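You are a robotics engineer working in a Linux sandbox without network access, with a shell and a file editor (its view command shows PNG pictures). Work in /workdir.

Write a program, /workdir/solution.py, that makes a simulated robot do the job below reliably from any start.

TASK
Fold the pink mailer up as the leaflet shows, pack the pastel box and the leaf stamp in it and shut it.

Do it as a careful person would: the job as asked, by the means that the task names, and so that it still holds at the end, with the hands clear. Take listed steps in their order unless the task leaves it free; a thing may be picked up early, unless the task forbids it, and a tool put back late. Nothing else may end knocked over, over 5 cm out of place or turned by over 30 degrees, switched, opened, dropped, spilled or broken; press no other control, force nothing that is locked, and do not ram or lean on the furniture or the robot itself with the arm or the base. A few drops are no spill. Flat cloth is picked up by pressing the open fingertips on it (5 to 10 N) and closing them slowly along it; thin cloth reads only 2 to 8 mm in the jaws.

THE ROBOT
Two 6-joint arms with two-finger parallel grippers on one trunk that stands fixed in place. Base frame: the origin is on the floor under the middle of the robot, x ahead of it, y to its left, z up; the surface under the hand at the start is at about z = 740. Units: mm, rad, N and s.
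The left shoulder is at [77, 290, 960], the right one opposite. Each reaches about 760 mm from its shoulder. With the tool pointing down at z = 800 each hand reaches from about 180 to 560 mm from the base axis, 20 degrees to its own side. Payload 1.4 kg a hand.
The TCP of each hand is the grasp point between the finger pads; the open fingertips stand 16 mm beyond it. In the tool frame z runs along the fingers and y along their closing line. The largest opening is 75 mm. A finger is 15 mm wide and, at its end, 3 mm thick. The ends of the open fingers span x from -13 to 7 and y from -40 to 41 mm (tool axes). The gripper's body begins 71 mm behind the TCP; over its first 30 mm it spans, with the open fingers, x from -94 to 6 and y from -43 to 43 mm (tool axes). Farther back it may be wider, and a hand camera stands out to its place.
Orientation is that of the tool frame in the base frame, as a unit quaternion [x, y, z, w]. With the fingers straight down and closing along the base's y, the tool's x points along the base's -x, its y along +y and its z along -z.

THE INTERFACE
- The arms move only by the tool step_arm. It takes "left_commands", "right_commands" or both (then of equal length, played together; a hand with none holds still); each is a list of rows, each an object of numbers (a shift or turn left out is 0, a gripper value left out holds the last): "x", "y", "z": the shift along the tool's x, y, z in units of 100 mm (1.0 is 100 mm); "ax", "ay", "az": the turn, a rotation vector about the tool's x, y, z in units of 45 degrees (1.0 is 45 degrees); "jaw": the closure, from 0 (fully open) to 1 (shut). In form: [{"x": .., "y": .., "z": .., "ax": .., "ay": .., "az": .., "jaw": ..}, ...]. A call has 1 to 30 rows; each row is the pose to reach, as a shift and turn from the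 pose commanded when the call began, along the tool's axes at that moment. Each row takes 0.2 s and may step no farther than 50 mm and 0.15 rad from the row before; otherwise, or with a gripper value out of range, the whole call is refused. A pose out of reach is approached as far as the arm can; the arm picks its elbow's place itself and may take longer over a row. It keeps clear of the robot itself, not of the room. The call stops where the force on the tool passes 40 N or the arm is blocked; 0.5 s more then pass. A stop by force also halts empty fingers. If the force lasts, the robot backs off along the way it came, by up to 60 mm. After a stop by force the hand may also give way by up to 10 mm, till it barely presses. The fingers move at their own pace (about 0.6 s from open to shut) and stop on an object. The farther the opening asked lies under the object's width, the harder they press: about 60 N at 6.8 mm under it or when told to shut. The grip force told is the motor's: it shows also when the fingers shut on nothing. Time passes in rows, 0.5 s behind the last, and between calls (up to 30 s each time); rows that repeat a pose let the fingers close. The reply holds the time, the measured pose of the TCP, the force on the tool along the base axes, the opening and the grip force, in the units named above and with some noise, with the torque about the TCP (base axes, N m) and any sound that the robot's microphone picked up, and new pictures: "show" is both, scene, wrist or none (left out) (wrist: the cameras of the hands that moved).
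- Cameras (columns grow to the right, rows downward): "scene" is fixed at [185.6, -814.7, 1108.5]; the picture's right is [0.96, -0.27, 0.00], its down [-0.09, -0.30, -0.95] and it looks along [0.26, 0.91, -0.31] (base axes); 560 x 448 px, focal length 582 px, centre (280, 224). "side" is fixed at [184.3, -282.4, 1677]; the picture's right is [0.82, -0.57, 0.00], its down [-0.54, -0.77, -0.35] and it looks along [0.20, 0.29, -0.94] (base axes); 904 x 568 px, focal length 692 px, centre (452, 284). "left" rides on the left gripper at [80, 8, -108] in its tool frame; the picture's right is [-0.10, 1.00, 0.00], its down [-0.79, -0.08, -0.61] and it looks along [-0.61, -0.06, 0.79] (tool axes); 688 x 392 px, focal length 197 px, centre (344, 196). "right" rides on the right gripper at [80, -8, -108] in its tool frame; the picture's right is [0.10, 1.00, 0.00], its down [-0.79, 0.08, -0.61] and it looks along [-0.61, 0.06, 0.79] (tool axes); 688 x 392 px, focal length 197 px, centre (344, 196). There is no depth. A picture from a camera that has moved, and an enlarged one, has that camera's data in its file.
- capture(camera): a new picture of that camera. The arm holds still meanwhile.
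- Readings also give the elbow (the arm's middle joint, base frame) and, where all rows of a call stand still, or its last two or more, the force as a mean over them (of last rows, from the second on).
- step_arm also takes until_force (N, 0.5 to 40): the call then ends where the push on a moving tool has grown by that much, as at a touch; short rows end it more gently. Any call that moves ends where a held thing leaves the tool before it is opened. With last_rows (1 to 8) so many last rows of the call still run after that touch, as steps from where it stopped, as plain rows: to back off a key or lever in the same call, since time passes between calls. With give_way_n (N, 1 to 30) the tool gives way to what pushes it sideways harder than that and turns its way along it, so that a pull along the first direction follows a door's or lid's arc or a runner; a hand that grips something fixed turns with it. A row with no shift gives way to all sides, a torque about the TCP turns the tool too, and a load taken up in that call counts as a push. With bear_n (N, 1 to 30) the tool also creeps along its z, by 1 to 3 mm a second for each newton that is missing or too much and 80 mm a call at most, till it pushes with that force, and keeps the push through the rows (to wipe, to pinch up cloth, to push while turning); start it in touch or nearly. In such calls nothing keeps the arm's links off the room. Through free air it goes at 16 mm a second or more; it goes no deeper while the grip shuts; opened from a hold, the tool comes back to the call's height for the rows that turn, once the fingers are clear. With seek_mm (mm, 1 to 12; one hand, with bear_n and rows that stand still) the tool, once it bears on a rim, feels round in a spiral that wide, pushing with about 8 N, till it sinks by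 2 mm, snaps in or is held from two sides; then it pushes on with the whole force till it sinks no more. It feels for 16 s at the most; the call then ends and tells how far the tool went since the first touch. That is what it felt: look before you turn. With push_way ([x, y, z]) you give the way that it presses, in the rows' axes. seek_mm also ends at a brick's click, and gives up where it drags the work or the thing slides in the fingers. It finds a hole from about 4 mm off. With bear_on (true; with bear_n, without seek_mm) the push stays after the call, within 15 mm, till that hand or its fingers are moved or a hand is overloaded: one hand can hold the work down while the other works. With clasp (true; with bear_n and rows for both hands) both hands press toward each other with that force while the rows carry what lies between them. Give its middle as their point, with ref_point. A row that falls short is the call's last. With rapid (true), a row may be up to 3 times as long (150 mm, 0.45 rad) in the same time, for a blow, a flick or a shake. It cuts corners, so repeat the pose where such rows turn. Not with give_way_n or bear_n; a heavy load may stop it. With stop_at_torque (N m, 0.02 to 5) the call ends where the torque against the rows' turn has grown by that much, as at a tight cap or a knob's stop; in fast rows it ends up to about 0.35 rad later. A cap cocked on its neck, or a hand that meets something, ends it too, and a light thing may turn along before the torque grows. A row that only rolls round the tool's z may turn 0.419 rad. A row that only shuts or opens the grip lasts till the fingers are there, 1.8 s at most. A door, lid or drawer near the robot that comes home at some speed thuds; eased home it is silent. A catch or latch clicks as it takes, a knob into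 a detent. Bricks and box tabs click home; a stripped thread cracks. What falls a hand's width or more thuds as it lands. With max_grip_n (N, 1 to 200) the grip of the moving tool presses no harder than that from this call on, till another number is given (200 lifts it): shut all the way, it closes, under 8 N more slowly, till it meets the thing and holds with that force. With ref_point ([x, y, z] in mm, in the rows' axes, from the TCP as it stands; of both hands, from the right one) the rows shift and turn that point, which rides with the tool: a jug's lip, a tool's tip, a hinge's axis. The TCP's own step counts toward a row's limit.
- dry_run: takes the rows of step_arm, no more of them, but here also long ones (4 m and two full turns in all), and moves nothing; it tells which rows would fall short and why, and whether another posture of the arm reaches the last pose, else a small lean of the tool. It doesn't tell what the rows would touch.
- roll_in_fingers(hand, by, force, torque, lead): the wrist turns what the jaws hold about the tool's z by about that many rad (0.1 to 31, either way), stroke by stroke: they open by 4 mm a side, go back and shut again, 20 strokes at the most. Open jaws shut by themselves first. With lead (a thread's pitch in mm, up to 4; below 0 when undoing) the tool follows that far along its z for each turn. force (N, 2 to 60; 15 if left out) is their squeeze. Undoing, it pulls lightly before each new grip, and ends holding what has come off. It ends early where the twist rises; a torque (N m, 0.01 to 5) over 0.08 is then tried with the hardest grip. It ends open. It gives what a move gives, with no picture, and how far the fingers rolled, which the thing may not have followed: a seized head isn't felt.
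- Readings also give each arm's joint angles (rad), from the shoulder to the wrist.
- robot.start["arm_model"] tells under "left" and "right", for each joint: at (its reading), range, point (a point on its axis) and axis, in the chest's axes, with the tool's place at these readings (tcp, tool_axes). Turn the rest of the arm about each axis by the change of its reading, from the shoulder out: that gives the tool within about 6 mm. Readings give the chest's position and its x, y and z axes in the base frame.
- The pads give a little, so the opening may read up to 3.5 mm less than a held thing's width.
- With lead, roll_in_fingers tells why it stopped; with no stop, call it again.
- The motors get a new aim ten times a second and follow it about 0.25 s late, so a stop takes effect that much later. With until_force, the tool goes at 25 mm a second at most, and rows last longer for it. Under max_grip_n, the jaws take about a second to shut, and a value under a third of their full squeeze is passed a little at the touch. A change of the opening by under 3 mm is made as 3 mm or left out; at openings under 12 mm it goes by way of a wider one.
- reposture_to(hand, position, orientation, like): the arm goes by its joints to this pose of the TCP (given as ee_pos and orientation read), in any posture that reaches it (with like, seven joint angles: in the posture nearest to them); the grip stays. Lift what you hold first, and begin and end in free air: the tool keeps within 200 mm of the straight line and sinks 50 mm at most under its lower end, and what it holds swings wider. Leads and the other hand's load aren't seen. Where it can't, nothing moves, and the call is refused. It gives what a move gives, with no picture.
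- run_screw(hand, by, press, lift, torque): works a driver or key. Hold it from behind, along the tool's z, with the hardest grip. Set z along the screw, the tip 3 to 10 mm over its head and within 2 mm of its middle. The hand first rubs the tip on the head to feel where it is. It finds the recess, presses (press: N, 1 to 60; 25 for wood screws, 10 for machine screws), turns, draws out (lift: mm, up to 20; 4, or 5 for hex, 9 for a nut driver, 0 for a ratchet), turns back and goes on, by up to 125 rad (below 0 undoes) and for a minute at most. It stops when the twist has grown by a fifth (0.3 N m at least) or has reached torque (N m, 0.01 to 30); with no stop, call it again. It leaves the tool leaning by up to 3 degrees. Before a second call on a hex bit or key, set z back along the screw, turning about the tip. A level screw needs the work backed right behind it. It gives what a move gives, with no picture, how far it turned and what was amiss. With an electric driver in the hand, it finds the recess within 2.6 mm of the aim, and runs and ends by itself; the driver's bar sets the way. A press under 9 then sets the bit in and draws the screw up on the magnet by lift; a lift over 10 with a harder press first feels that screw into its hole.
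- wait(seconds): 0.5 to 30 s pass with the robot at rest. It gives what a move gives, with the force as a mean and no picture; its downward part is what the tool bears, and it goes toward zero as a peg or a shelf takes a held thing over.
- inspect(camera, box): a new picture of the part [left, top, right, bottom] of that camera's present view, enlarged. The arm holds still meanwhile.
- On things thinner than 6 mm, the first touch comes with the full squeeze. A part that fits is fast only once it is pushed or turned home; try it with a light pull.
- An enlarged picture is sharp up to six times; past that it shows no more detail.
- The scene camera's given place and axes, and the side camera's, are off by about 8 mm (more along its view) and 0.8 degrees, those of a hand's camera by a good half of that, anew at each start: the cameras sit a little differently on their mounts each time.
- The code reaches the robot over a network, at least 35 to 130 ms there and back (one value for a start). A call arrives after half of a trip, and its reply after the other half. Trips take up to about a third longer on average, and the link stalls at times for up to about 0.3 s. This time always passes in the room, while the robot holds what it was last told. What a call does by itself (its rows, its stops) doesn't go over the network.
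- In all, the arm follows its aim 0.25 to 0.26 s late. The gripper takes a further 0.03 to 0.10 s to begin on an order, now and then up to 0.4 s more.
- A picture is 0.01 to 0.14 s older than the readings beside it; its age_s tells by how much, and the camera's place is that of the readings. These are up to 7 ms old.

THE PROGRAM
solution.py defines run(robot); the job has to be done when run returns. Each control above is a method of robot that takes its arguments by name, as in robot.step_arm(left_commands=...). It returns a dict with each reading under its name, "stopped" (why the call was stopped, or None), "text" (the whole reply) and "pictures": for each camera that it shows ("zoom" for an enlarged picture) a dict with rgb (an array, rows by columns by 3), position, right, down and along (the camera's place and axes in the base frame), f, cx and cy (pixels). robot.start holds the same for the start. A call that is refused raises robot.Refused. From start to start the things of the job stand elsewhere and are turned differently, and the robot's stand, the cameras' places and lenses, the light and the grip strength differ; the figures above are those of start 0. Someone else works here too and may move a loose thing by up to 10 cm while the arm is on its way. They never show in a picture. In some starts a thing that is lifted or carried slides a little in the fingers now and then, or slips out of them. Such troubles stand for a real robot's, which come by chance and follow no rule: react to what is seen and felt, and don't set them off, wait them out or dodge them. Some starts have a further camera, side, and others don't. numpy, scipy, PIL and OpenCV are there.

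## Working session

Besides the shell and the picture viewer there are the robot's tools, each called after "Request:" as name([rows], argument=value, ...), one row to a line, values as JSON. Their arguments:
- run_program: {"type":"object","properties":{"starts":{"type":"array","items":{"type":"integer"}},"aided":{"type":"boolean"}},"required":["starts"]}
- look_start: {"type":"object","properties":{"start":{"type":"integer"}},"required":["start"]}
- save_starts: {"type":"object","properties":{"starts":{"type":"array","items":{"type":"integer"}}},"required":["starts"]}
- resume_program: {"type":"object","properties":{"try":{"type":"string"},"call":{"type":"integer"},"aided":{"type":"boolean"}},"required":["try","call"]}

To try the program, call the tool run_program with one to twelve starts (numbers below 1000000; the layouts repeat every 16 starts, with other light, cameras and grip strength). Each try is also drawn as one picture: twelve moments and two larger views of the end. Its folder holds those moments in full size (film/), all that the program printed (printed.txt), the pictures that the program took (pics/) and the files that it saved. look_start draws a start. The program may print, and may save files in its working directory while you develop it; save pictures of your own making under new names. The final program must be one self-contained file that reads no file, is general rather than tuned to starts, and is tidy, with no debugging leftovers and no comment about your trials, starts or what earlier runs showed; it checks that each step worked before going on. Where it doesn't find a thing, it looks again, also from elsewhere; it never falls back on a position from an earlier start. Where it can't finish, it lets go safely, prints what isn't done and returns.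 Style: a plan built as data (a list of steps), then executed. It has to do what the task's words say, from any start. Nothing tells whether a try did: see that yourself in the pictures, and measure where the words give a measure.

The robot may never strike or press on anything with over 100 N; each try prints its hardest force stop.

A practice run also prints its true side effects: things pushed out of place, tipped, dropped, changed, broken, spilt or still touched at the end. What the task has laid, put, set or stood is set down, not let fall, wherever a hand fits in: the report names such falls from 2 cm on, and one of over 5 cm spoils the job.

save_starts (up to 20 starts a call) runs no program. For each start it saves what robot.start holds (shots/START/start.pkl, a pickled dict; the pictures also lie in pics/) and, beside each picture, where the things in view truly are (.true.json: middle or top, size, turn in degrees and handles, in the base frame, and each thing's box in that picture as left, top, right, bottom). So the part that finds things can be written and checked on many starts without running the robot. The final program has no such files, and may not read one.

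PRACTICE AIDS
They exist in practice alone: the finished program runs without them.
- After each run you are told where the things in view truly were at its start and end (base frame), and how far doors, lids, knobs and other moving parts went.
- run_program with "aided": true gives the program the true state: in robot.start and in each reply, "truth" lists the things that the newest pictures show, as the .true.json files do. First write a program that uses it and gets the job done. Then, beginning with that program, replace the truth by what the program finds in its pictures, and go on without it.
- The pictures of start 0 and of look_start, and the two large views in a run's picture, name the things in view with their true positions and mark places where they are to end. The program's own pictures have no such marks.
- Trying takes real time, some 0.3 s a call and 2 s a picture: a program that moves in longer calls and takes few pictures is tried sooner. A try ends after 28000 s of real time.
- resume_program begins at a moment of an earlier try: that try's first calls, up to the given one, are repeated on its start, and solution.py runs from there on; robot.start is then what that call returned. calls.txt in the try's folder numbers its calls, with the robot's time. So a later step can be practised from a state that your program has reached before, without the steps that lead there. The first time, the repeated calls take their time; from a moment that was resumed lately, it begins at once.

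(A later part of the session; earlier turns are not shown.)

Request:
run_program(starts=[1,4,14,5,7,8,9,10,12,15,0,3], aided=true)

```text
start 1: the program ran to its end; ended at 331 s after 194 calls; force stops 0; side effects: none; picture: runs/077_start1/film.png
truly, at the start (base frame, mm): pink mailer middle [324.0, -104.0, 741.0], turned -112.0 degrees; pastel box middle [292.0, 233.0, 749.0], turned -56.0 degrees; pink mailer inside top [327.0, -105.0, 743.0], turned -112.0 degrees; leaf stamp middle [366.0, -348.0, 749.0], turned -19.0 degrees; pink mailer left front ear middle [290.0, 27.0, 741.0], turned to -0.0 degrees (shut 90.0, open 0.0); pink mailer right back ear middle [357.0, -234.0, 741.0], turned to 0.0 degrees (shut 90.0, open 0.0); pink mailer right outer wall middle [278.0, -214.0, 741.0], turned to -0.0 degrees (shut 90.0, open 0.0); pink mailer right wall top middle [265.0, -245.0, 741.0], turned to -0.0 degrees (shut 90.0, open 0.0); pink mailer right lid wing middle [436.0, -257.0, 741.0], turned to 0.0 degrees (shut 90.0, open 0.0); pink mailer right inner wall middle [253.0, -275.0, 741.0], turned to -0.0 degrees (shut 90.0, open 0.0); pink mailer left outer wall middle [369.0, 6.0, 741.0], turned to -0.0 degrees (shut 90.0, open 0.0); pink mailer left wall top middle [382.0, 38.0, 741.0], turned to -0.0 degrees (shut 90.0, open 0.0); pink mailer left inner wall middle [395.0, 68.0, 741.0], turned to -0.0 degrees (shut 90.0, open 0.0); pink mailer front wall middle [248.0, -72.0, 741.0], turned to 0.0 degrees (shut 90.0, open 0.0); pink mailer back wall middle [400.0, -135.0, 741.0], turned to -0.0 degrees (shut 90.0, open 0.0); pink mailer lid middle [474.0, -166.0, 741.0], turned to -0.0 degrees (shut 90.0, open 0.0)
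truly, at the end (base frame, mm): pink mailer middle [338.0, -66.0, 741.0], turned -119.0 degrees; pastel box middle [519.0, 275.0, 749.0], turned -90.0 degrees; pink mailer inside top [341.0, -68.0, 743.0], turned -119.0 degrees; leaf stamp middle [366.0, -348.0, 749.0], turned -19.0 degrees; pink mailer left front ear middle [320.0, 67.0, 742.0], turned to 0.0 degrees (shut 90.0, open 0.0); pink mailer right inner wall middle [247.0, -229.0, 742.0], turned to -0.0 degrees (shut 90.0, open 0.0); pink mailer right back ear middle [356.0, -199.0, 742.0], turned to 0.0 degrees (shut 90.0, open 0.0); pink mailer right wall top middle [263.0, -200.0, 742.0], turned to 0.3 degrees (shut 90.0, open 0.0); pink mailer right outer wall middle [280.0, -170.0, 742.0], turned to 0.1 degrees (shut 90.0, open 0.0); pink mailer left inner wall middle [428.0, 96.0, 742.0], turned to -0.0 degrees (shut 90.0, open 0.0); pink mailer right lid wing middle [431.0, -232.0, 742.0], turned to 0.0 degrees (shut 90.0, open 0.0); pink mailer left wall top middle [412.0, 67.0, 742.0], turned to 0.2 degrees (shut 90.0, open 0.0); pink mailer left outer wall middle [396.0, 38.0, 742.0], turned to 0.0 degrees (shut 90.0, open 0.0); pink mailer front wall middle [266.0, -27.0, 742.0], turned to 0.1 degrees (shut 90.0, open 0.0); pink mailer right front ear middle [215.0, -121.0, 742.0], turned to 0.0 degrees (shut 90.0, open 0.0); pink mailer back wall middle [409.0, -106.0, 741.0], turned to 0.0 degrees (shut 90.0, open 0.0)
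truly, parts that move: pink mailer left front ear turns from 90 (shut) to 0 (open) degrees: -0 at the start, -0 to -0 on the way, 0 at the end; pink mailer right back ear turns from 90 (shut) to 0 (open) degrees: 0 at the start, 0 to 0 on the way, 0 at the end; pink mailer right outer wall turns from 90 (shut) to 0 (open) degrees: -0 at the start, -0 to 0.1 on the way, 0.1 at the end; pink mailer right wall top turns from 90 (shut) to 0 (open) degrees: -0 at the start, -0 to 0.3 on the way, 0.3 at the end; pink mailer right lid wing turns from 90 (shut) to 0 (open) degrees: 0 at the start, 0 to 0 on the way, 0 at the end; pink mailer right inner wall turns from 90 (shut) to 0 (open) degrees: -0 at the start, -0 to -0 on the way, -0 at the end; pink mailer left outer wall turns from 90 (shut) to 0 (open) degrees: -0 at the start, -0 to -0 on the way, 0 at the end; pink mailer left wall top turns from 90 (shut) to 0 (open) degrees: -0 at the start, -0 to 0.2 on the way, 0.2 at the end
raise the front wall: a pose is out of reach
raise the front wall: a pose is out of reach
raise the front wall: a pose is out of reach

start 4: the program ran to its end; ended at 319 s after 194 calls; force stops 0; side effects: none; picture: runs/077_start4/film.png
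truly, at the start (base frame, mm): pink mailer middle [253.0, -47.0, 741.0], turned -113.0 degrees; pastel box middle [300.0, 261.0, 749.0], turned -157.0 degrees; pink mailer inside top [257.0, -49.0, 743.0], turned -113.0 degrees; leaf stamp middle [315.0, -364.0, 749.0], turned 52.0 degrees; pink mailer left wall top middle [313.0, 93.0, 741.0], turned to -0.0 degrees (shut 90.0, open 0.0); pink mailer left inner wall middle [326.0, 124.0, 741.0], turned to -0.0 degrees (shut 90.0, open 0.0); pink mailer right lid wing middle [363.0, -202.0, 741.0], turned to 0.0 degrees (shut 90.0, open 0.0); pink mailer left outer wall middle [300.0, 62.0, 741.0], turned to -0.0 degrees (shut 90.0, open 0.0); pink mailer right back ear middle [285.0, -178.0, 741.0], turned to 0.0 degrees (shut 90.0, open 0.0); pink mailer left back ear middle [369.0, 20.0, 741.0], turned to 0.0 degrees (shut 90.0, open 0.0); pink mailer left front ear middle [221.0, 83.0, 741.0], turned to -0.0 degrees (shut 90.0, open 0.0); pink mailer right outer wall middle [206.0, -157.0, 741.0], turned to -0.0 degrees (shut 90.0, open 0.0); pink mailer right wall top middle [193.0, -188.0, 741.0], turned to -0.0 degrees (shut 90.0, open 0.0); pink mailer lid middle [402.0, -111.0, 741.0], turned to -0.0 degrees (shut 90.0, open 0.0); pink mailer right inner wall middle [180.0, -218.0, 741.0], turned to -0.0 degrees (shut 90.0, open 0.0); pink mailer back wall middle [329.0, -79.0, 741.0], turned to -0.0 degrees (shut 90.0, open 0.0)
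truly, at the end (base frame, mm): pink mailer middle [315.0, -67.0, 741.0], turned -120.0 degrees; pastel box middle [530.0, 271.0, 749.0], turned 88.0 degrees; pink mailer inside top [318.0, -69.0, 743.0], turned -120.0 degrees; leaf stamp middle [315.0, -364.0, 749.0], turned 52.0 degrees; pink mailer right back ear middle [332.0, -201.0, 742.0], turned to 0.0 degrees (shut 90.0, open 0.0); pink mailer left front ear middle [298.0, 66.0, 742.0], turned to 0.0 degrees (shut 90.0, open 0.0); pink mailer left inner wall middle [407.0, 94.0, 742.0], turned to -0.0 degrees (shut 90.0, open 0.0); pink mailer left wall top middle [391.0, 65.0, 742.0], turned to 0.2 degrees (shut 90.0, open 0.0); pink mailer right inner wall middle [223.0, -229.0, 742.0], turned to -0.0 degrees (shut 90.0, open 0.0); pink mailer right lid wing middle [407.0, -234.0, 742.0], turned to 0.0 degrees (shut 90.0, open 0.0); pink mailer right wall top middle [239.0, -200.0, 742.0], turned to 0.0 degrees (shut 90.0, open 0.0); pink mailer left outer wall middle [374.0, 36.0, 742.0], turned to 0.1 degrees (shut 90.0, open 0.0); pink mailer right outer wall middle [256.0, -171.0, 742.0], turned to 0.0 degrees (shut 90.0, open 0.0); pink mailer back wall middle [386.0, -108.0, 742.0], turned to 0.0 degrees (shut 90.0, open 0.0); pink mailer front wall middle [244.0, -27.0, 742.0], turned to 0.1 degrees (shut 90.0, open 0.0); pink mailer left back ear middle [438.0, -14.0, 742.0], turned to 0.1 degrees (shut 90.0, open 0.0)
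truly, parts that move: pink mailer left wall top turns from 90 (shut) to 0 (open) degrees: -0 at the start, -0 to 0.2 on the way, 0.2 at the end; pink mailer left inner wall turns from 90 (shut) to 0 (open) degrees: -0 at the start, -0 to -0 on the way, -0 at the end; pink mailer right lid wing turns from 90 (shut) to 0 (open) degrees: 0 at the start, 0 to 0 on the way, 0 at the end; pink mailer left outer wall turns from 90 (shut) to 0 (open) degrees: -0 at the start, -0 to 0.1 on the way, 0.1 at the end; pink mailer right back ear turns from 90 (shut) to 0 (open) degrees: 0 at the start, -0.1 to 0 on the way, 0 at the end; pink mailer left back ear turns from 90 (shut) to 0 (open) degrees: 0 at the start, 0 to 0.1 on the way, 0.1 at the end; pink mailer left front ear turns from 90 (shut) to 0 (open) degrees: -0 at the start, -0 to -0 on the way, 0 at the end; pink mailer right outer wall turns from 90 (shut) to 0 (open) degrees: -0 at the start, -0 to -0 on the way, 0 at the end
raise the front wall: a pose is out of reach
raise the front wall: a pose is out of reach
raise the front wall: a pose is out of reach

start 14: the program ran to its end; ended at 337 s after 195 calls; force stops 0; side effects: none; picture: runs/077_start14/film.png
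truly, at the start (base frame, mm): pink mailer middle [316.0, 75.0, 741.0], turned -101.0 degrees; pastel box middle [353.0, 379.0, 749.0], turned 86.0 degrees; pink mailer inside top [320.0, 74.0, 743.0], turned -101.0 degrees; leaf stamp middle [362.0, -282.0, 749.0], turned -84.0 degrees; pink mailer right wall top middle [286.0, -75.0, 741.0], turned to -0.0 degrees (shut 90.0, open 0.0); pink mailer right inner wall middle [279.0, -107.0, 741.0], turned to -0.0 degrees (shut 90.0, open 0.0); pink mailer right outer wall middle [293.0, -42.0, 741.0], turned to -0.0 degrees (shut 90.0, open 0.0); pink mailer right front ear middle [216.0, -14.0, 741.0], turned to -0.0 degrees (shut 90.0, open 0.0); pink mailer right back ear middle [374.0, -46.0, 741.0], turned to 0.0 degrees (shut 90.0, open 0.0); pink mailer front wall middle [236.0, 91.0, 741.0], turned to 0.0 degrees (shut 90.0, open 0.0); pink mailer right lid wing middle [456.0, -55.0, 741.0], turned to 0.0 degrees (shut 90.0, open 0.0); pink mailer back wall middle [397.0, 59.0, 741.0], turned to -0.0 degrees (shut 90.0, open 0.0); pink mailer lid middle [475.0, 43.0, 741.0], turned to -0.0 degrees (shut 90.0, open 0.0); pink mailer left inner wall middle [353.0, 257.0, 741.0], turned to -0.0 degrees (shut 90.0, open 0.0); pink mailer left front ear middle [258.0, 196.0, 741.0], turned to -0.0 degrees (shut 90.0, open 0.0); pink mailer left outer wall middle [340.0, 192.0, 741.0], turned to -0.0 degrees (shut 90.0, open 0.0)
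truly, at the end (base frame, mm): pink mailer middle [316.0, -44.0, 741.0], turned -115.0 degrees; pastel box middle [409.0, 366.0, 749.0], turned 81.0 degrees; pink mailer inside top [320.0, -45.0, 743.0], turned -115.0 degrees; leaf stamp middle [360.0, -367.0, 749.0], turned -90.0 degrees; pink mailer left front ear middle [288.0, 88.0, 742.0], turned to 0.0 degrees (shut 90.0, open 0.0); pink mailer right back ear middle [344.0, -175.0, 742.0], turned to 0.0 degrees (shut 90.0, open 0.0); pink mailer left inner wall middle [394.0, 125.0, 742.0], turned to -0.0 degrees (shut 90.0, open 0.0); pink mailer left wall top middle [380.0, 95.0, 742.0], turned to 0.3 degrees (shut 90.0, open 0.0); pink mailer right inner wall middle [238.0, -212.0, 742.0], turned to -0.0 degrees (shut 90.0, open 0.0); pink mailer right wall top middle [252.0, -182.0, 742.0], turned to 0.3 degrees (shut 90.0, open 0.0); pink mailer left outer wall middle [366.0, 64.0, 742.0], turned to 0.0 degrees (shut 90.0, open 0.0); pink mailer right lid wing middle [422.0, -202.0, 742.0], turned to 0.0 degrees (shut 90.0, open 0.0); pink mailer right outer wall middle [266.0, -152.0, 742.0], turned to 0.1 degrees (shut 90.0, open 0.0); pink mailer left back ear middle [434.0, 20.0, 742.0], turned to 0.1 degrees (shut 90.0, open 0.0); pink mailer back wall middle [391.0, -78.0, 742.0], turned to 0.0 degrees (shut 90.0, open 0.0); pink mailer front wall middle [242.0, -9.0, 742.0], turned to 0.1 degrees (shut 90.0, open 0.0)
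truly, parts that move: pink mailer right wall top turns from 90 (shut) to 0 (open) degrees: -0 at the start, -0 to 0.3 on the way, 0.3 at the end; pink mailer right inner wall turns from 90 (shut) to 0 (open) degrees: -0 at the start, -0 to -0 on the way, -0 at the end; pink mailer right outer wall turns from 90 (shut) to 0 (open) degrees: -0 at the start, -0 to 0.1 on the way, 0.1 at the end; pink mailer right front ear turns from 90 (shut) to 0 (open) degrees: -0 at the start, -0 to -0 on the way, 0 at the end; pink mailer right back ear turns from 90 (shut) to 0 (open) degrees: 0 at the start, 0 to 0 on the way, 0 at the end; pink mailer front wall turns from 90 (shut) to 0 (open) degrees: 0 at the start, 0 to 0.1 on the way, 0.1 at the end; pink mailer right lid wing turns from 90 (shut) to 0 (open) degrees: 0 at the start, 0 to 0 on the way, 0 at the end; pink mailer back wall turns from 90 (shut) to 0 (open) degrees: -0 at the start, -0 to -0 on the way, 0 at the end
raise the front wall: a pose is out of reach
raise the front wall: a pose is out of reach
raise the front wall: a pose is out of reach

start 5: the program ran to its end; ended at 1491 s after 629 calls; force stops 0; side effects: none; picture: runs/077_start5/film.png
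truly, at the start (base frame, mm): pink mailer middle [475.0, 0.0, 741.0], turned -54.0 degrees; pastel box middle [535.0, 397.0, 749.0], turned -69.0 degrees; pink mailer inside top [478.0, 2.0, 743.0], turned -54.0 degrees; leaf stamp middle [515.0, -195.0, 749.0], turned -39.0 degrees; yellow t-shirt middle [572.0, -473.0, 762.0], its own corners (two of the hem, then the upper outer ends) [[521.0, -480.0, 745.0], [540.0, -471.0, 742.0], [610.0, -530.0, 741.0], [488.0, -395.0, 741.0]], the middle of its top edge [620.0, -429.0, 742.0], 22% lying open; pink mailer left inner wall middle [365.0, 150.0, 741.0], turned to -0.0 degrees (shut 90.0, open 0.0); pink mailer right front ear middle [473.0, -134.0, 741.0], turned to -0.0 degrees (shut 90.0, open 0.0); pink mailer left wall top middle [384.0, 123.0, 741.0], turned to -0.0 degrees (shut 90.0, open 0.0)
truly, at the end (base frame, mm): pink mailer middle [383.0, 114.0, 741.0], turned -91.0 degrees; pastel box middle [375.0, 114.0, 752.0], turned -85.0 degrees; pink mailer inside top [387.0, 113.0, 743.0], turned -91.0 degrees; leaf stamp middle [384.0, 70.0, 770.0], turned 89.0 degrees; pink mailer left wall top middle [385.0, 199.0, 803.0], turned to 87.7 degrees (shut 90.0, open 0.0); pink mailer lid middle [384.0, 114.0, 804.0], turned to 86.8 degrees (shut 90.0, open 0.0); pink mailer left lid wing middle [384.0, 188.0, 782.0], turned to 95.6 degrees (shut 90.0, open 0.0); pink mailer left inner wall middle [385.0, 195.0, 773.0], turned to 91.6 degrees (shut 90.0, open 0.0); pink mailer left outer wall middle [385.0, 202.0, 772.0], turned to 89.5 degrees (shut 90.0, open 0.0); pink mailer left back ear middle [413.0, 198.0, 770.0], turned to 89.5 degrees (shut 90.0, open 0.0); pink mailer left front ear middle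 [356.0, 199.0, 771.0], turned to 89.4 degrees (shut 90.0, open 0.0); pink mailer back wall middle [434.0, 113.0, 772.0], turned to 91.1 degrees (shut 90.0, open 0.0); pink mailer tuck flap middle [335.0, 114.0, 779.0], turned to 92.7 degrees (shut 90.0, open 0.0); pink mailer front wall middle [332.0, 114.0, 772.0], turned to 89.2 degrees (shut 90.0, open 0.0); pink mailer right wall top middle [382.0, 28.0, 803.0], turned to 88.5 degrees (shut 90.0, open 0.0); pink mailer right lid wing middle [382.0, 36.0, 782.0], turned to 89.1 degrees (shut 90.0, open 0.0)
truly, parts that move: pink mailer left inner wall turns from 90 (shut) to 0 (open) degrees: -0 at the start, -0.1 to 110.1 on the way, 91.6 at the end; pink mailer right front ear turns from 90 (shut) to 0 (open) degrees: -0 at the start, -30.2 to 153.9 on the way, 89.4 at the end; pink mailer left wall top turns from 90 (shut) to 0 (open) degrees: -0 at the start, -0 to 99.2 on the way, 87.7 at the end; pink mailer left outer wall turns from 90 (shut) to 0 (open) degrees: -0 at the start, -0.2 to 90.4 on the way, 89.5 at the end; pink mailer left back ear turns from 90 (shut) to 0 (open) degrees: 0 at the start, -27.9 to 154.5 on the way, 89.5 at the end; pink mailer left front ear turns from 90 (shut) to 0 (open) degrees: -0 at the start, -30.2 to 157.1 on the way, 89.4 at the end; pink mailer left lid wing turns from 90 (shut) to 0 (open) degrees: 0 at the start, 0 to 172 on the way, 95.6 at the end; pink mailer front wall turns from 90 (shut) to 0 (open) degrees: 0 at the start, 0 to 149.2 on the way, 89.2 at the end
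draw the mailer to its workplace: the front wall is not in the fingers

start 7: the program ran to its end; ended at 1538 s after 668 calls; force stops 0; side effects: none; picture: runs/077_start7/film.png
truly, at the start (base frame, mm): pink mailer middle [358.0, -120.0, 741.0], turned -117.0 degrees; pastel box middle [412.0, 232.0, 749.0], turned 66.0 degrees; pink mailer inside top [362.0, -122.0, 743.0], turned -117.0 degrees; leaf stamp middle [380.0, -402.0, 749.0], turned -27.0 degrees; pink mailer left front ear middle [336.0, 13.0, 741.0], turned to -0.0 degrees (shut 90.0, open 0.0); pink mailer front wall middle [286.0, -82.0, 741.0], turned to 0.0 degrees (shut 90.0, open 0.0); pink mailer left outer wall middle [413.0, -14.0, 741.0], turned to -0.0 degrees (shut 90.0, open 0.0); yellow t-shirt middle [422.0, -623.0, 762.0], its own corners (two of the hem, then the upper outer ends) [[371.0, -630.0, 745.0], [390.0, -621.0, 742.0], [460.0, -680.0, 741.0], [338.0, -545.0, 741.0]], the middle of its top edge [470.0, -579.0, 742.0], 22% lying open; pink mailer left wall top middle [428.0, 16.0, 741.0], turned to -0.0 degrees (shut 90.0, open 0.0); pink mailer left inner wall middle [444.0, 45.0, 741.0], turned to -0.0 degrees (shut 90.0, open 0.0); pink mailer right front ear middle [237.0, -178.0, 741.0], turned to -0.0 degrees (shut 90.0, open 0.0); pink mailer left back ear middle [479.0, -62.0, 741.0], turned to 0.0 degrees (shut 90.0, open 0.0); pink mailer back wall middle [431.0, -158.0, 741.0], turned to -0.0 degrees (shut 90.0, open 0.0); pink mailer right outer wall middle [303.0, -225.0, 741.0], turned to -0.0 degrees (shut 90.0, open 0.0); pink mailer right wall top middle [288.0, -255.0, 741.0], turned to -0.0 degrees (shut 90.0, open 0.0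); pink mailer left lid wing middle [548.0, -107.0, 741.0], turned to 0.0 degrees (shut 90.0, open 0.0)
truly, at the end (base frame, mm): pink mailer middle [368.0, -9.0, 741.0], turned -91.0 degrees; pastel box middle [366.0, 3.0, 752.0], turned 89.0 degrees; pink mailer inside top [372.0, -9.0, 743.0], turned -91.0 degrees; leaf stamp middle [377.0, -57.0, 765.0], turned 89.0 degrees; pink mailer right wall top middle [366.0, -94.0, 803.0], turned to 87.5 degrees (shut 90.0, open 0.0); pink mailer left wall top middle [369.0, 76.0, 803.0], turned to 87.9 degrees (shut 90.0, open 0.0); pink mailer left lid wing middle [430.0, 65.0, 856.0], turned to 95.0 degrees (shut 90.0, open 0.0); pink mailer right lid wing middle [427.0, -86.0, 857.0], turned to 94.8 degrees (shut 90.0, open 0.0); pink mailer right outer wall middle [366.0, -98.0, 772.0], turned to 89.5 degrees (shut 90.0, open 0.0); pink mailer right front ear middle [337.0, -94.0, 770.0], turned to 89.4 degrees (shut 90.0, open 0.0); pink mailer left outer wall middle [369.0, 79.0, 772.0], turned to 89.5 degrees (shut 90.0, open 0.0); pink mailer left front ear middle [341.0, 77.0, 770.0], turned to 89.4 degrees (shut 90.0, open 0.0); pink mailer right inner wall middle [366.0, -91.0, 773.0], turned to 91.8 degrees (shut 90.0, open 0.0); pink mailer left inner wall middle [369.0, 72.0, 773.0], turned to 91.5 degrees (shut 90.0, open 0.0); pink mailer right back ear middle [395.0, -95.0, 771.0], turned to 89.4 degrees (shut 90.0, open 0.0); pink mailer left back ear middle [399.0, 75.0, 771.0], turned to 89.4 degrees (shut 90.0, open 0.0)
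truly, parts that move: pink mailer left front ear turns from 90 (shut) to 0 (open) degrees: -0 at the start, -26.5 to 157.4 on the way, 89.4 at the end; pink mailer front wall turns from 90 (shut) to 0 (open) degrees: 0 at the start, 0 to 147.8 on the way, 90.5 at the end; pink mailer left outer wall turns from 90 (shut) to 0 (open) degrees: -0 at the start, -0.2 to 90.4 on the way, 89.5 at the end; pink mailer left wall top turns from 90 (shut) to 0 (open) degrees: -0 at the start, -0 to 99.1 on the way, 87.9 at the end; pink mailer left inner wall turns from 90 (shut) to 0 (open) degrees: -0 at the start, -0.1 to 109.4 on the way, 91.5 at the end; pink mailer right front ear turns from 90 (shut) to 0 (open) degrees: -0 at the start, -26.5 to 155.2 on the way, 89.4 at the end; pink mailer left back ear turns from 90 (shut) to 0 (open) degrees: 0 at the start, -26.4 to 153.6 on the way, 89.4 at the end; pink mailer back wall turns from 90 (shut) to 0 (open) degrees: -0 at the start, -0 to 147.4 on the way, 89.5 at the end
pack the leaf stamp: the leaf stamp is not to be made out
pack the leaf stamp: the leaf stamp is not to be made out
pack the leaf stamp: the leaf stamp is not to be made out

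start 8: the program ran to its end; ended at 1112 s after 468 calls; force stops 0; side effects: none; picture: runs/077_start8/film.png
truly, at the start (base frame, mm): pink mailer middle [404.0, -44.0, 741.0], turned -95.0 degrees; pastel box middle [470.0, 231.0, 749.0], turned 173.0 degrees; pink mailer inside top [408.0, -45.0, 743.0], turned -95.0 degrees; leaf stamp middle [451.0, -342.0, 749.0], turned 173.0 degrees; pink mailer right inner wall middle [389.0, -229.0, 741.0], turned to -0.0 degrees (shut 90.0, open 0.0); pink mailer right wall top middle [392.0, -197.0, 741.0], turned to -0.0 degrees (shut 90.0, open 0.0); pink mailer right front ear middle [315.0, -145.0, 741.0], turned to -0.0 degrees (shut 90.0, open 0.0); pink mailer right outer wall middle [395.0, -163.0, 741.0], turned to -0.0 degrees (shut 90.0, open 0.0); pink mailer right back ear middle [476.0, -158.0, 741.0], turned to 0.0 degrees (shut 90.0, open 0.0); pink mailer front wall middle [323.0, -38.0, 741.0], turned to 0.0 degrees (shut 90.0, open 0.0); pink mailer back wall middle [486.0, -51.0, 741.0], turned to -0.0 degrees (shut 90.0, open 0.0); pink mailer right lid wing middle [558.0, -157.0, 741.0], turned to 0.0 degrees (shut 90.0, open 0.0); pink mailer lid middle [566.0, -58.0, 741.0], turned to -0.0 degrees (shut 90.0, open 0.0); pink mailer left inner wall middle [419.0, 141.0, 741.0], turned to -0.0 degrees (shut 90.0, open 0.0); pink mailer left front ear middle [333.0, 69.0, 741.0], turned to -0.0 degrees (shut 90.0, open 0.0); pink mailer left outer wall middle [414.0, 74.0, 741.0], turned to -0.0 degrees (shut 90.0, open 0.0)
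truly, at the end (base frame, mm): pink mailer middle [320.0, -147.0, 741.0], turned -86.0 degrees; pastel box middle [329.0, -115.0, 752.0], turned 94.0 degrees; pink mailer inside top [324.0, -146.0, 743.0], turned -86.0 degrees; leaf stamp middle [451.0, -342.0, 749.0], turned 173.0 degrees; pink mailer right lid wing middle [379.0, -218.0, 857.0], turned to 92.5 degrees (shut 90.0, open 0.0); pink mailer right wall top middle [326.0, -232.0, 803.0], turned to 83.4 degrees (shut 90.0, open 0.0); pink mailer tuck flap middle [395.0, -141.0, 909.0], turned to 76.8 degrees (shut 90.0, open 0.0); pink mailer lid middle [394.0, -141.0, 847.0], turned to -26.9 degrees (shut 90.0, open 0.0); pink mailer right inner wall middle [326.0, -228.0, 774.0], turned to 95.9 degrees (shut 90.0, open 0.0); pink mailer right outer wall middle [326.0, -235.0, 772.0], turned to 89.6 degrees (shut 90.0, open 0.0); pink mailer right front ear middle [297.0, -234.0, 771.0], turned to 89.4 degrees (shut 90.0, open 0.0); pink mailer back wall middle [371.0, -143.0, 772.0], turned to 90.1 degrees (shut 90.0, open 0.0); pink mailer front wall middle [269.0, -150.0, 772.0], turned to 89.9 degrees (shut 90.0, open 0.0); pink mailer left lid wing middle [369.0, -68.0, 857.0], turned to 95.6 degrees (shut 90.0, open 0.0); pink mailer left wall top middle [314.0, -62.0, 802.0], turned to 91.6 degrees (shut 90.0, open 0.0); pink mailer left inner wall middle [314.0, -65.0, 773.0], turned to 87.7 degrees (shut 90.0, open 0.0)
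truly, parts that move: pink mailer right inner wall turns from 90 (shut) to 0 (open) degrees: -0 at the start, -0.2 to 102.4 on the way, 95.9 at the end; pink mailer right wall top turns from 90 (shut) to 0 (open) degrees: -0 at the start, -0.1 to 99.3 on the way, 83.4 at the end; pink mailer right front ear turns from 90 (shut) to 0 (open) degrees: -0 at the start, -27.8 to 157.7 on the way, 89.4 at the end; pink mailer right outer wall turns from 90 (shut) to 0 (open) degrees: -0 at the start, -0.2 to 90.4 on the way, 89.6 at the end; pink mailer right back ear turns from 90 (shut) to 0 (open) degrees: 0 at the start, -27 to 150.3 on the way, 89.4 at the end; pink mailer front wall turns from 90 (shut) to 0 (open) degrees: 0 at the start, 0 to 148.2 on the way, 89.9 at the end; pink mailer back wall turns from 90 (shut) to 0 (open) degrees: -0 at the start, -0.1 to 147.6 on the way, 90.1 at the end; pink mailer right lid wing turns from 90 (shut) to 0 (open) degrees: 0 at the start, 0 to 163.7 on the way, 92.5 at the end

start 9: the program ran to its end; ended at 1372 s after 563 calls; force stops 0; side effects: none; picture: runs/077_start9/film.png
truly, at the start (base frame, mm): pink mailer middle [373.0, 29.0, 741.0], turned -110.0 degrees; pastel box middle [479.0, 321.0, 749.0], turned -139.0 degrees; pink mailer inside top [377.0, 28.0, 743.0], turned -110.0 degrees; leaf stamp middle [497.0, -303.0, 749.0], turned 50.0 degrees; pink mailer right wall top middle [320.0, -114.0, 741.0], turned to -0.0 degrees (shut 90.0, open 0.0); pink mailer right inner wall middle [308.0, -145.0, 741.0], turned to -0.0 degrees (shut 90.0, open 0.0); pink mailer right outer wall middle [332.0, -83.0, 741.0], turned to -0.0 degrees (shut 90.0, open 0.0); pink mailer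 right front ear middle [260.0, -44.0, 741.0], turned to -0.0 degrees (shut 90.0, open 0.0); pink mailer right back ear middle [411.0, -100.0, 741.0], turned to 0.0 degrees (shut 90.0, open 0.0); pink mailer front wall middle [297.0, 58.0, 741.0], turned to 0.0 degrees (shut 90.0, open 0.0); pink mailer right lid wing middle [491.0, -121.0, 741.0], turned to 0.0 degrees (shut 90.0, open 0.0); pink mailer back wall middle [450.0, 0.0, 741.0], turned to -0.0 degrees (shut 90.0, open 0.0); pink mailer lid middle [525.0, -28.0, 741.0], turned to -0.0 degrees (shut 90.0, open 0.0); pink mailer left front ear middle [335.0, 158.0, 741.0], turned to -0.0 degrees (shut 90.0, open 0.0); pink mailer left outer wall middle [415.0, 141.0, 741.0], turned to -0.0 degrees (shut 90.0, open 0.0); pink mailer left back ear middle [486.0, 102.0, 741.0], turned to 0.0 degrees (shut 90.0, open 0.0)
truly, at the end (base frame, mm): pink mailer middle [324.0, 135.0, 741.0], turned -89.0 degrees; pastel box middle [323.0, 133.0, 752.0], turned 93.0 degrees; pink mailer inside top [328.0, 136.0, 743.0], turned -89.0 degrees; leaf stamp middle [334.0, 91.0, 770.0], turned 91.0 degrees; pink mailer left wall top middle [323.0, 221.0, 803.0], turned to 87.0 degrees (shut 90.0, open 0.0); pink mailer lid middle [325.0, 135.0, 802.0], turned to 89.0 degrees (shut 90.0, open 0.0); pink mailer left lid wing middle [324.0, 210.0, 780.0], turned to 95.5 degrees (shut 90.0, open 0.0); pink mailer left inner wall middle [323.0, 217.0, 773.0], turned to 92.3 degrees (shut 90.0, open 0.0); pink mailer left outer wall middle [323.0, 224.0, 772.0], turned to 89.5 degrees (shut 90.0, open 0.0); pink mailer left back ear middle [351.0, 221.0, 770.0], turned to 89.5 degrees (shut 90.0, open 0.0); pink mailer left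 front ear middle [294.0, 220.0, 771.0], turned to 89.4 degrees (shut 90.0, open 0.0); pink mailer back wall middle [375.0, 136.0, 772.0], turned to 91.1 degrees (shut 90.0, open 0.0); pink mailer tuck flap middle [275.0, 135.0, 775.0], turned to 90.6 degrees (shut 90.0, open 0.0); pink mailer front wall middle [272.0, 135.0, 772.0], turned to 89.2 degrees (shut 90.0, open 0.0); pink mailer right wall top middle [326.0, 50.0, 803.0], turned to 87.1 degrees (shut 90.0, open 0.0); pink mailer right lid wing middle [326.0, 58.0, 780.0], turned to 89.0 degrees (shut 90.0, open 0.0)
truly, parts that move: pink mailer right wall top turns from 90 (shut) to 0 (open) degrees: -0 at the start, -0 to 99.3 on the way, 87.1 at the end; pink mailer right inner wall turns from 90 (shut) to 0 (open) degrees: -0 at the start, -0 to 110.8 on the way, 92.2 at the end; pink mailer right outer wall turns from 90 (shut) to 0 (open) degrees: -0 at the start, -0.2 to 90.4 on the way, 89.5 at the end; pink mailer right front ear turns from 90 (shut) to 0 (open) degrees: -0 at the start, -26.7 to 157.2 on the way, 89.4 at the end; pink mailer right back ear turns from 90 (shut) to 0 (open) degrees: 0 at the start, -27.8 to 153.9 on the way, 89.5 at the end; pink mailer front wall turns from 90 (shut) to 0 (open) degrees: 0 at the start, 0 to 147.8 on the way, 89.2 at the end; pink mailer right lid wing turns from 90 (shut) to 0 (open) degrees: 0 at the start, 0 to 169.7 on the way, 89 at the end; pink mailer back wall turns from 90 (shut) to 0 (open) degrees: -0 at the start, -0.1 to 148.3 on the way, 91.1 at the end

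start 10: the program ran to its end; ended at 1602 s after 722 calls; force stops 0; side effects: none; picture: runs/077_start10/film.png
truly, at the start (base frame, mm): pink mailer middle [381.0, -99.0, 741.0], turned -71.0 degrees; pastel box middle [464.0, 224.0, 749.0], turned 102.0 degrees; pink mailer inside top [385.0, -97.0, 743.0], turned -71.0 degrees; leaf stamp middle [415.0, -385.0, 749.0], turned 61.0 degrees; yellow t-shirt middle [472.0, -623.0, 762.0], its own corners (two of the hem, then the upper outer ends) [[421.0, -630.0, 745.0], [440.0, -621.0, 742.0], [510.0, -680.0, 741.0], [388.0, -545.0, 741.0]], the middle of its top edge [520.0, -579.0, 742.0], 22% lying open; pink mailer left inner wall middle [321.0, 77.0, 741.0], turned to -0.0 degrees (shut 90.0, open 0.0); pink mailer right inner wall middle [441.0, -275.0, 741.0], turned to -0.0 degrees (shut 90.0, open 0.0); pink mailer right front ear middle [339.0, -227.0, 741.0], turned to -0.0 degrees (shut 90.0, open 0.0); pink mailer right wall top middle [430.0, -243.0, 741.0], turned to -0.0 degrees (shut 90.0, open 0.0); pink mailer left wall top middle [331.0, 46.0, 741.0], turned to -0.0 degrees (shut 90.0, open 0.0); pink mailer right outer wall middle [419.0, -211.0, 741.0], turned to -0.0 degrees (shut 90.0, open 0.0)
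truly, at the end (base frame, mm): pink mailer middle [371.0, 36.0, 741.0], turned -76.0 degrees; pastel box middle [368.0, 43.0, 752.0], turned 107.0 degrees; pink mailer inside top [375.0, 37.0, 743.0], turned -76.0 degrees; leaf stamp middle [394.0, -8.0, 766.0], turned 103.0 degrees; pink mailer left lid wing middle [408.0, 124.0, 857.0], turned to 92.5 degrees (shut 90.0, open 0.0); pink mailer left wall top middle [350.0, 119.0, 803.0], turned to 87.8 degrees (shut 90.0, open 0.0); pink mailer right wall top middle [393.0, -47.0, 803.0], turned to 89.4 degrees (shut 90.0, open 0.0); pink mailer right front ear middle [365.0, -54.0, 770.0], turned to 89.4 degrees (shut 90.0, open 0.0); pink mailer left outer wall middle [349.0, 122.0, 772.0], turned to 89.5 degrees (shut 90.0, open 0.0); pink mailer left back ear middle [379.0, 126.0, 771.0], turned to 89.4 degrees (shut 90.0, open 0.0); pink mailer left inner wall middle [351.0, 115.0, 773.0], turned to 91.5 degrees (shut 90.0, open 0.0); pink mailer right outer wall middle [393.0, -50.0, 772.0], turned to 89.5 degrees (shut 90.0, open 0.0); pink mailer left front ear middle [322.0, 111.0, 770.0], turned to 89.4 degrees (shut 90.0, open 0.0); pink mailer right inner wall middle [392.0, -43.0, 773.0], turned to 89.9 degrees (shut 90.0, open 0.0); pink mailer right lid wing middle [446.0, -23.0, 857.0], turned to 94.2 degrees (shut 90.0, open 0.0); pink mailer right back ear middle [421.0, -39.0, 771.0], turned to 89.4 degrees (shut 90.0, open 0.0)
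truly, parts that move: pink mailer left inner wall turns from 90 (shut) to 0 (open) degrees: -0 at the start, -0 to 110.4 on the way, 91.5 at the end; pink mailer right inner wall turns from 90 (shut) to 0 (open) degrees: -0 at the start, -0.1 to 102.2 on the way, 89.9 at the end; pink mailer right front ear turns from 90 (shut) to 0 (open) degrees: -0 at the start, -28.5 to 154.8 on the way, 89.4 at the end; pink mailer right wall top turns from 90 (shut) to 0 (open) degrees: -0 at the start, -0 to 99.3 on the way, 89.4 at the end; pink mailer left wall top turns from 90 (shut) to 0 (open) degrees: -0 at the start, -0 to 99.4 on the way, 87.8 at the end; pink mailer right outer wall turns from 90 (shut) to 0 (open) degrees: -0 at the start, -0.2 to 90.4 on the way, 89.5 at the end; pink mailer front wall turns from 90 (shut) to 0 (open) degrees: 0 at the start, 0 to 148.8 on the way, 90.2 at the end; pink mailer right back ear turns from 90 (shut) to 0 (open) degrees: 0 at the start, -29.7 to 156.7 on the way, 89.4 at the end
pack the leaf stamp: the leaf stamp is not to be made out
pack the leaf stamp: the leaf stamp is not to be made out
pack the leaf stamp: the leaf stamp is not to be made out

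start 12: the program ran to its end; ended at 1547 s after 643 calls; force stops 0; side effects: none; picture: runs/077_start12/film.png
truly, at the start (base frame, mm): pink mailer middle [442.0, 13.0, 741.0], turned -60.0 degrees; pastel box middle [514.0, 311.0, 749.0], turned -84.0 degrees; pink mailer inside top [445.0, 15.0, 743.0], turned -60.0 degrees; leaf stamp middle [540.0, -353.0, 749.0], turned 123.0 degrees; yellow t-shirt middle [522.0, -573.0, 762.0], its own corners (two of the hem, then the upper outer ends) [[471.0, -580.0, 745.0], [490.0, -571.0, 742.0], [560.0, -630.0, 741.0], [438.0, -495.0, 741.0]], the middle of its top edge [570.0, -529.0, 742.0], 22% lying open; pink mailer left inner wall middle [348.0, 173.0, 741.0], turned to -0.0 degrees (shut 90.0, open 0.0); pink mailer left wall top middle [365.0, 145.0, 741.0], turned to -0.0 degrees (shut 90.0, open 0.0); pink mailer left outer wall middle [382.0, 116.0, 741.0], turned to -0.0 degrees (shut 90.0, open 0.0); pink mailer left back ear middle [457.0, 146.0, 741.0], turned to 0.0 degrees (shut 90.0, open 0.0); pink mailer left lid wing middle [532.0, 181.0, 741.0], turned to 0.0 degrees (shut 90.0, open 0.0)
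truly, at the end (base frame, mm): pink mailer middle [382.0, -55.0, 741.0], turned -103.0 degrees; pastel box middle [394.0, -29.0, 752.0], turned -97.0 degrees; pink mailer inside top [386.0, -56.0, 743.0], turned -103.0 degrees; leaf stamp middle [397.0, -106.0, 761.0], turned -100.0 degrees; pink mailer right lid wing middle [424.0, -141.0, 857.0], turned to 95.5 degrees (shut 90.0, open 0.0); pink mailer right wall top middle [363.0, -138.0, 803.0], turned to 87.6 degrees (shut 90.0, open 0.0); pink mailer left wall top middle [400.0, 29.0, 803.0], turned to 89.9 degrees (shut 90.0, open 0.0); pink mailer right outer wall middle [363.0, -141.0, 772.0], turned to 89.5 degrees (shut 90.0, open 0.0); pink mailer left front ear middle [372.0, 35.0, 771.0], turned to 89.4 degrees (shut 90.0, open 0.0); pink mailer right back ear middle [392.0, -144.0, 771.0], turned to 89.4 degrees (shut 90.0, open 0.0); pink mailer right inner wall middle [364.0, -134.0, 773.0], turned to 91.8 degrees (shut 90.0, open 0.0); pink mailer left outer wall middle [401.0, 32.0, 772.0], turned to 89.5 degrees (shut 90.0, open 0.0); pink mailer right front ear middle [335.0, -132.0, 771.0], turned to 89.4 degrees (shut 90.0, open 0.0); pink mailer left inner wall middle [400.0, 25.0, 773.0], turned to 89.4 degrees (shut 90.0, open 0.0); pink mailer left lid wing middle [456.0, 6.0, 857.0], turned to 94.8 degrees (shut 90.0, open 0.0); pink mailer left back ear middle [429.0, 22.0, 771.0], turned to 89.4 degrees (shut 90.0, open 0.0)
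truly, parts that move: pink mailer left inner wall turns from 90 (shut) to 0 (open) degrees: -0 at the start, -0 to 110.4 on the way, 89.4 at the end; pink mailer left wall top turns from 90 (shut) to 0 (open) degrees: -0 at the start, -0 to 99.3 on the way, 89.9 at the end; pink mailer left outer wall turns from 90 (shut) to 0 (open) degrees: -0 at the start, -0.2 to 90.4 on the way, 89.5 at the end; pink mailer left back ear turns from 90 (shut) to 0 (open) degrees: 0 at the start, -29.1 to 153.3 on the way, 89.4 at the end; pink mailer left lid wing turns from 90 (shut) to 0 (open) degrees: 0 at the start, 0 to 167.9 on the way, 94.8 at the end; pink mailer right front ear turns from 90 (shut) to 0 (open) degrees: -0 at the start, -28.8 to 155.9 on the way, 89.4 at the end; pink mailer left front ear turns from 90 (shut) to 0 (open) degrees: -0 at the start, -28.8 to 158.4 on the way, 89.4 at the end; pink mailer right inner wall turns from 90 (shut) to 0 (open) degrees: -0 at the start, -0 to 110.2 on the way, 91.8 at the end
pack the leaf stamp: the leaf stamp is not to be made out
pack the leaf stamp: the leaf stamp is not to be made out
pack the leaf stamp: the leaf stamp is not to be made out

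start 15: the program ran to its end; ended at 1506 s after 685 calls; force stops 0; side effects: none; picture: runs/077_start15/film.png
truly, at the start (base frame, mm): pink mailer middle [387.0, -31.0, 741.0], turned -69.0 degrees; pastel box middle [442.0, 305.0, 749.0], turned -114.0 degrees; pink mailer inside top [391.0, -30.0, 743.0], turned -69.0 degrees; leaf stamp middle [400.0, -322.0, 749.0], turned -44.0 degrees; yellow t-shirt middle [472.0, -573.0, 762.0], its own corners (two of the hem, then the upper outer ends) [[421.0, -580.0, 745.0], [440.0, -571.0, 742.0], [510.0, -630.0, 741.0], [388.0, -495.0, 741.0]], the middle of its top edge [520.0, -529.0, 742.0], 22% lying open; pink mailer left front ear middle [273.0, 40.0, 741.0], turned to -0.0 degrees (shut 90.0, open 0.0); pink mailer left wall top middle [332.0, 111.0, 741.0], turned to -0.0 degrees (shut 90.0, open 0.0); pink mailer left inner wall middle [320.0, 142.0, 741.0], turned to -0.0 degrees (shut 90.0, open 0.0); pink mailer left outer wall middle [344.0, 80.0, 741.0], turned to -0.0 degrees (shut 90.0, open 0.0); pink mailer front wall middle [311.0, -61.0, 741.0], turned to 0.0 degrees (shut 90.0, open 0.0); pink mailer left back ear middle [424.0, 98.0, 741.0], turned to 0.0 degrees (shut 90.0, open 0.0); pink mailer back wall middle [464.0, -2.0, 741.0], turned to -0.0 degrees (shut 90.0, open 0.0); pink mailer left lid wing middle [503.0, 120.0, 741.0], turned to 0.0 degrees (shut 90.0, open 0.0); pink mailer right front ear middle [351.0, -161.0, 741.0], turned to -0.0 degrees (shut 90.0, open 0.0); pink mailer right outer wall middle [430.0, -142.0, 741.0], turned to -0.0 degrees (shut 90.0, open 0.0); pink mailer lid middle [539.0, 27.0, 741.0], turned to -0.0 degrees (shut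 90.0, open 0.0)
truly, at the end (base frame, mm): pink mailer middle [355.0, 5.0, 741.0], turned -88.0 degrees; pastel box middle [350.0, 14.0, 752.0], turned -84.0 degrees; pink mailer inside top [359.0, 5.0, 743.0], turned -88.0 degrees; leaf stamp middle [367.0, -43.0, 766.0], turned 90.0 degrees; pink mailer right wall top middle [358.0, -80.0, 803.0], turned to 88.8 degrees (shut 90.0, open 0.0); pink mailer left wall top middle [353.0, 90.0, 803.0], turned to 88.2 degrees (shut 90.0, open 0.0); pink mailer right lid wing middle [417.0, -69.0, 857.0], turned to 93.3 degrees (shut 90.0, open 0.0); pink mailer left lid wing middle [413.0, 82.0, 857.0], turned to 93.5 degrees (shut 90.0, open 0.0); pink mailer right outer wall middle [358.0, -83.0, 772.0], turned to 89.5 degrees (shut 90.0, open 0.0); pink mailer left outer wall middle [353.0, 94.0, 772.0], turned to 89.5 degrees (shut 90.0, open 0.0); pink mailer right front ear middle [329.0, -81.0, 770.0], turned to 89.4 degrees (shut 90.0, open 0.0); pink mailer left front ear middle [324.0, 89.0, 770.0], turned to 89.4 degrees (shut 90.0, open 0.0); pink mailer right inner wall middle [358.0, -76.0, 773.0], turned to 90.5 degrees (shut 90.0, open 0.0); pink mailer left inner wall middle [353.0, 87.0, 773.0], turned to 91.1 degrees (shut 90.0, open 0.0); pink mailer right back ear middle [387.0, -79.0, 771.0], turned to 89.4 degrees (shut 90.0, open 0.0); pink mailer left back ear middle [382.0, 91.0, 771.0], turned to 89.4 degrees (shut 90.0, open 0.0)
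truly, parts that move: pink mailer left front ear turns from 90 (shut) to 0 (open) degrees: -0 at the start, -27.8 to 158 on the way, 89.4 at the end; pink mailer left wall top turns from 90 (shut) to 0 (open) degrees: -0 at the start, -0 to 99 on the way, 88.2 at the end; pink mailer left inner wall turns from 90 (shut) to 0 (open) degrees: -0 at the start, -0.1 to 110.5 on the way, 91.1 at the end; pink mailer left outer wall turns from 90 (shut) to 0 (open) degrees: -0 at the start, -0.2 to 90.4 on the way, 89.5 at the end; pink mailer front wall turns from 90 (shut) to 0 (open) degrees: 0 at the start, 0 to 148.6 on the way, 90.3 at the end; pink mailer left back ear turns from 90 (shut) to 0 (open) degrees: 0 at the start, -27.8 to 152.5 on the way, 89.4 at the end; pink mailer back wall turns from 90 (shut) to 0 (open) degrees: -0 at the start, -0.1 to 148.3 on the way, 89.6 at the end; pink mailer left lid wing turns from 90 (shut) to 0 (open) degrees: 0 at the start, 0 to 165.8 on the way, 93.5 at the end
pack the leaf stamp: the leaf stamp is not to be made out
pack the leaf stamp: the leaf stamp is not to be made out
pack the leaf stamp: the leaf stamp is not to be made out

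start 0: the program ran to its end; ended at 1308 s after 559 calls; force stops 1, the hardest at 40 N; side effects: none; picture: runs/077_start0/film.png
truly, at the start (base frame, mm): pink mailer middle [389.0, -2.0, 741.0], turned -70.0 degrees; pastel box middle [403.0, 214.0, 749.0], turned 124.0 degrees; pink mailer inside top [392.0, 0.0, 743.0], turned -70.0 degrees; leaf stamp middle [378.0, -318.0, 749.0], turned -18.0 degrees; pink mailer right front ear middle [350.0, -130.0, 741.0], turned to -0.0 degrees (shut 90.0, open 0.0); pink mailer right wall top middle [441.0, -145.0, 741.0], turned to -0.0 degrees (shut 90.0, open 0.0); pink mailer right outer wall middle [430.0, -113.0, 741.0], turned to -0.0 degrees (shut 90.0, open 0.0); pink mailer right inner wall middle [453.0, -176.0, 741.0], turned to -0.0 degrees (shut 90.0, open 0.0); pink mailer left wall top middle [336.0, 142.0, 741.0], turned to 0.0 degrees (shut 90.0, open 0.0); pink mailer left outer wall middle [348.0, 110.0, 741.0], turned to -0.0 degrees (shut 90.0, open 0.0); pink mailer left inner wall middle [325.0, 173.0, 741.0], turned to 0.0 degrees (shut 90.0, open 0.0); pink mailer left front ear middle [276.0, 72.0, 741.0], turned to -0.0 degrees (shut 90.0, open 0.0); pink mailer front wall middle [312.0, -30.0, 741.0], turned to 0.0 degrees (shut 90.0, open 0.0); pink mailer right back ear middle [501.0, -75.0, 741.0], turned to 0.0 degrees (shut 90.0, open 0.0); pink mailer left back ear middle [427.0, 127.0, 741.0], turned to 0.0 degrees (shut 90.0, open 0.0); pink mailer back wall middle [466.0, 27.0, 741.0], turned to -0.0 degrees (shut 90.0, open 0.0)
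truly, at the end (base frame, mm): pink mailer middle [323.0, 152.0, 741.0], turned -93.0 degrees; pastel box middle [321.0, 158.0, 752.0], turned 89.0 degrees; pink mailer inside top [327.0, 152.0, 743.0], turned -93.0 degrees; leaf stamp middle [327.0, 110.0, 770.0], turned 83.0 degrees; pink mailer left wall top middle [327.0, 237.0, 803.0], turned to 87.6 degrees (shut 90.0, open 0.0); pink mailer lid middle [323.0, 152.0, 809.0], turned to 81.5 degrees (shut 90.0, open 0.0); pink mailer left lid wing middle [324.0, 227.0, 787.0], turned to 95.9 degrees (shut 90.0, open 0.0); pink mailer left inner wall middle [327.0, 234.0, 773.0], turned to 91.7 degrees (shut 90.0, open 0.0); pink mailer left outer wall middle [327.0, 241.0, 772.0], turned to 89.5 degrees (shut 90.0, open 0.0); pink mailer left back ear middle [355.0, 236.0, 770.0], turned to 89.5 degrees (shut 90.0, open 0.0); pink mailer left front ear middle [298.0, 239.0, 771.0], turned to 89.4 degrees (shut 90.0, open 0.0); pink mailer tuck flap middle [274.0, 155.0, 788.0], turned to 97.1 degrees (shut 90.0, open 0.0); pink mailer back wall middle [374.0, 150.0, 772.0], turned to 91.1 degrees (shut 90.0, open 0.0); pink mailer front wall middle [271.0, 155.0, 772.0], turned to 89.2 degrees (shut 90.0, open 0.0); pink mailer right wall top middle [319.0, 67.0, 802.0], turned to 92.8 degrees (shut 90.0, open 0.0); pink mailer right lid wing middle [317.0, 75.0, 787.0], turned to 88.9 degrees (shut 90.0, open 0.0)
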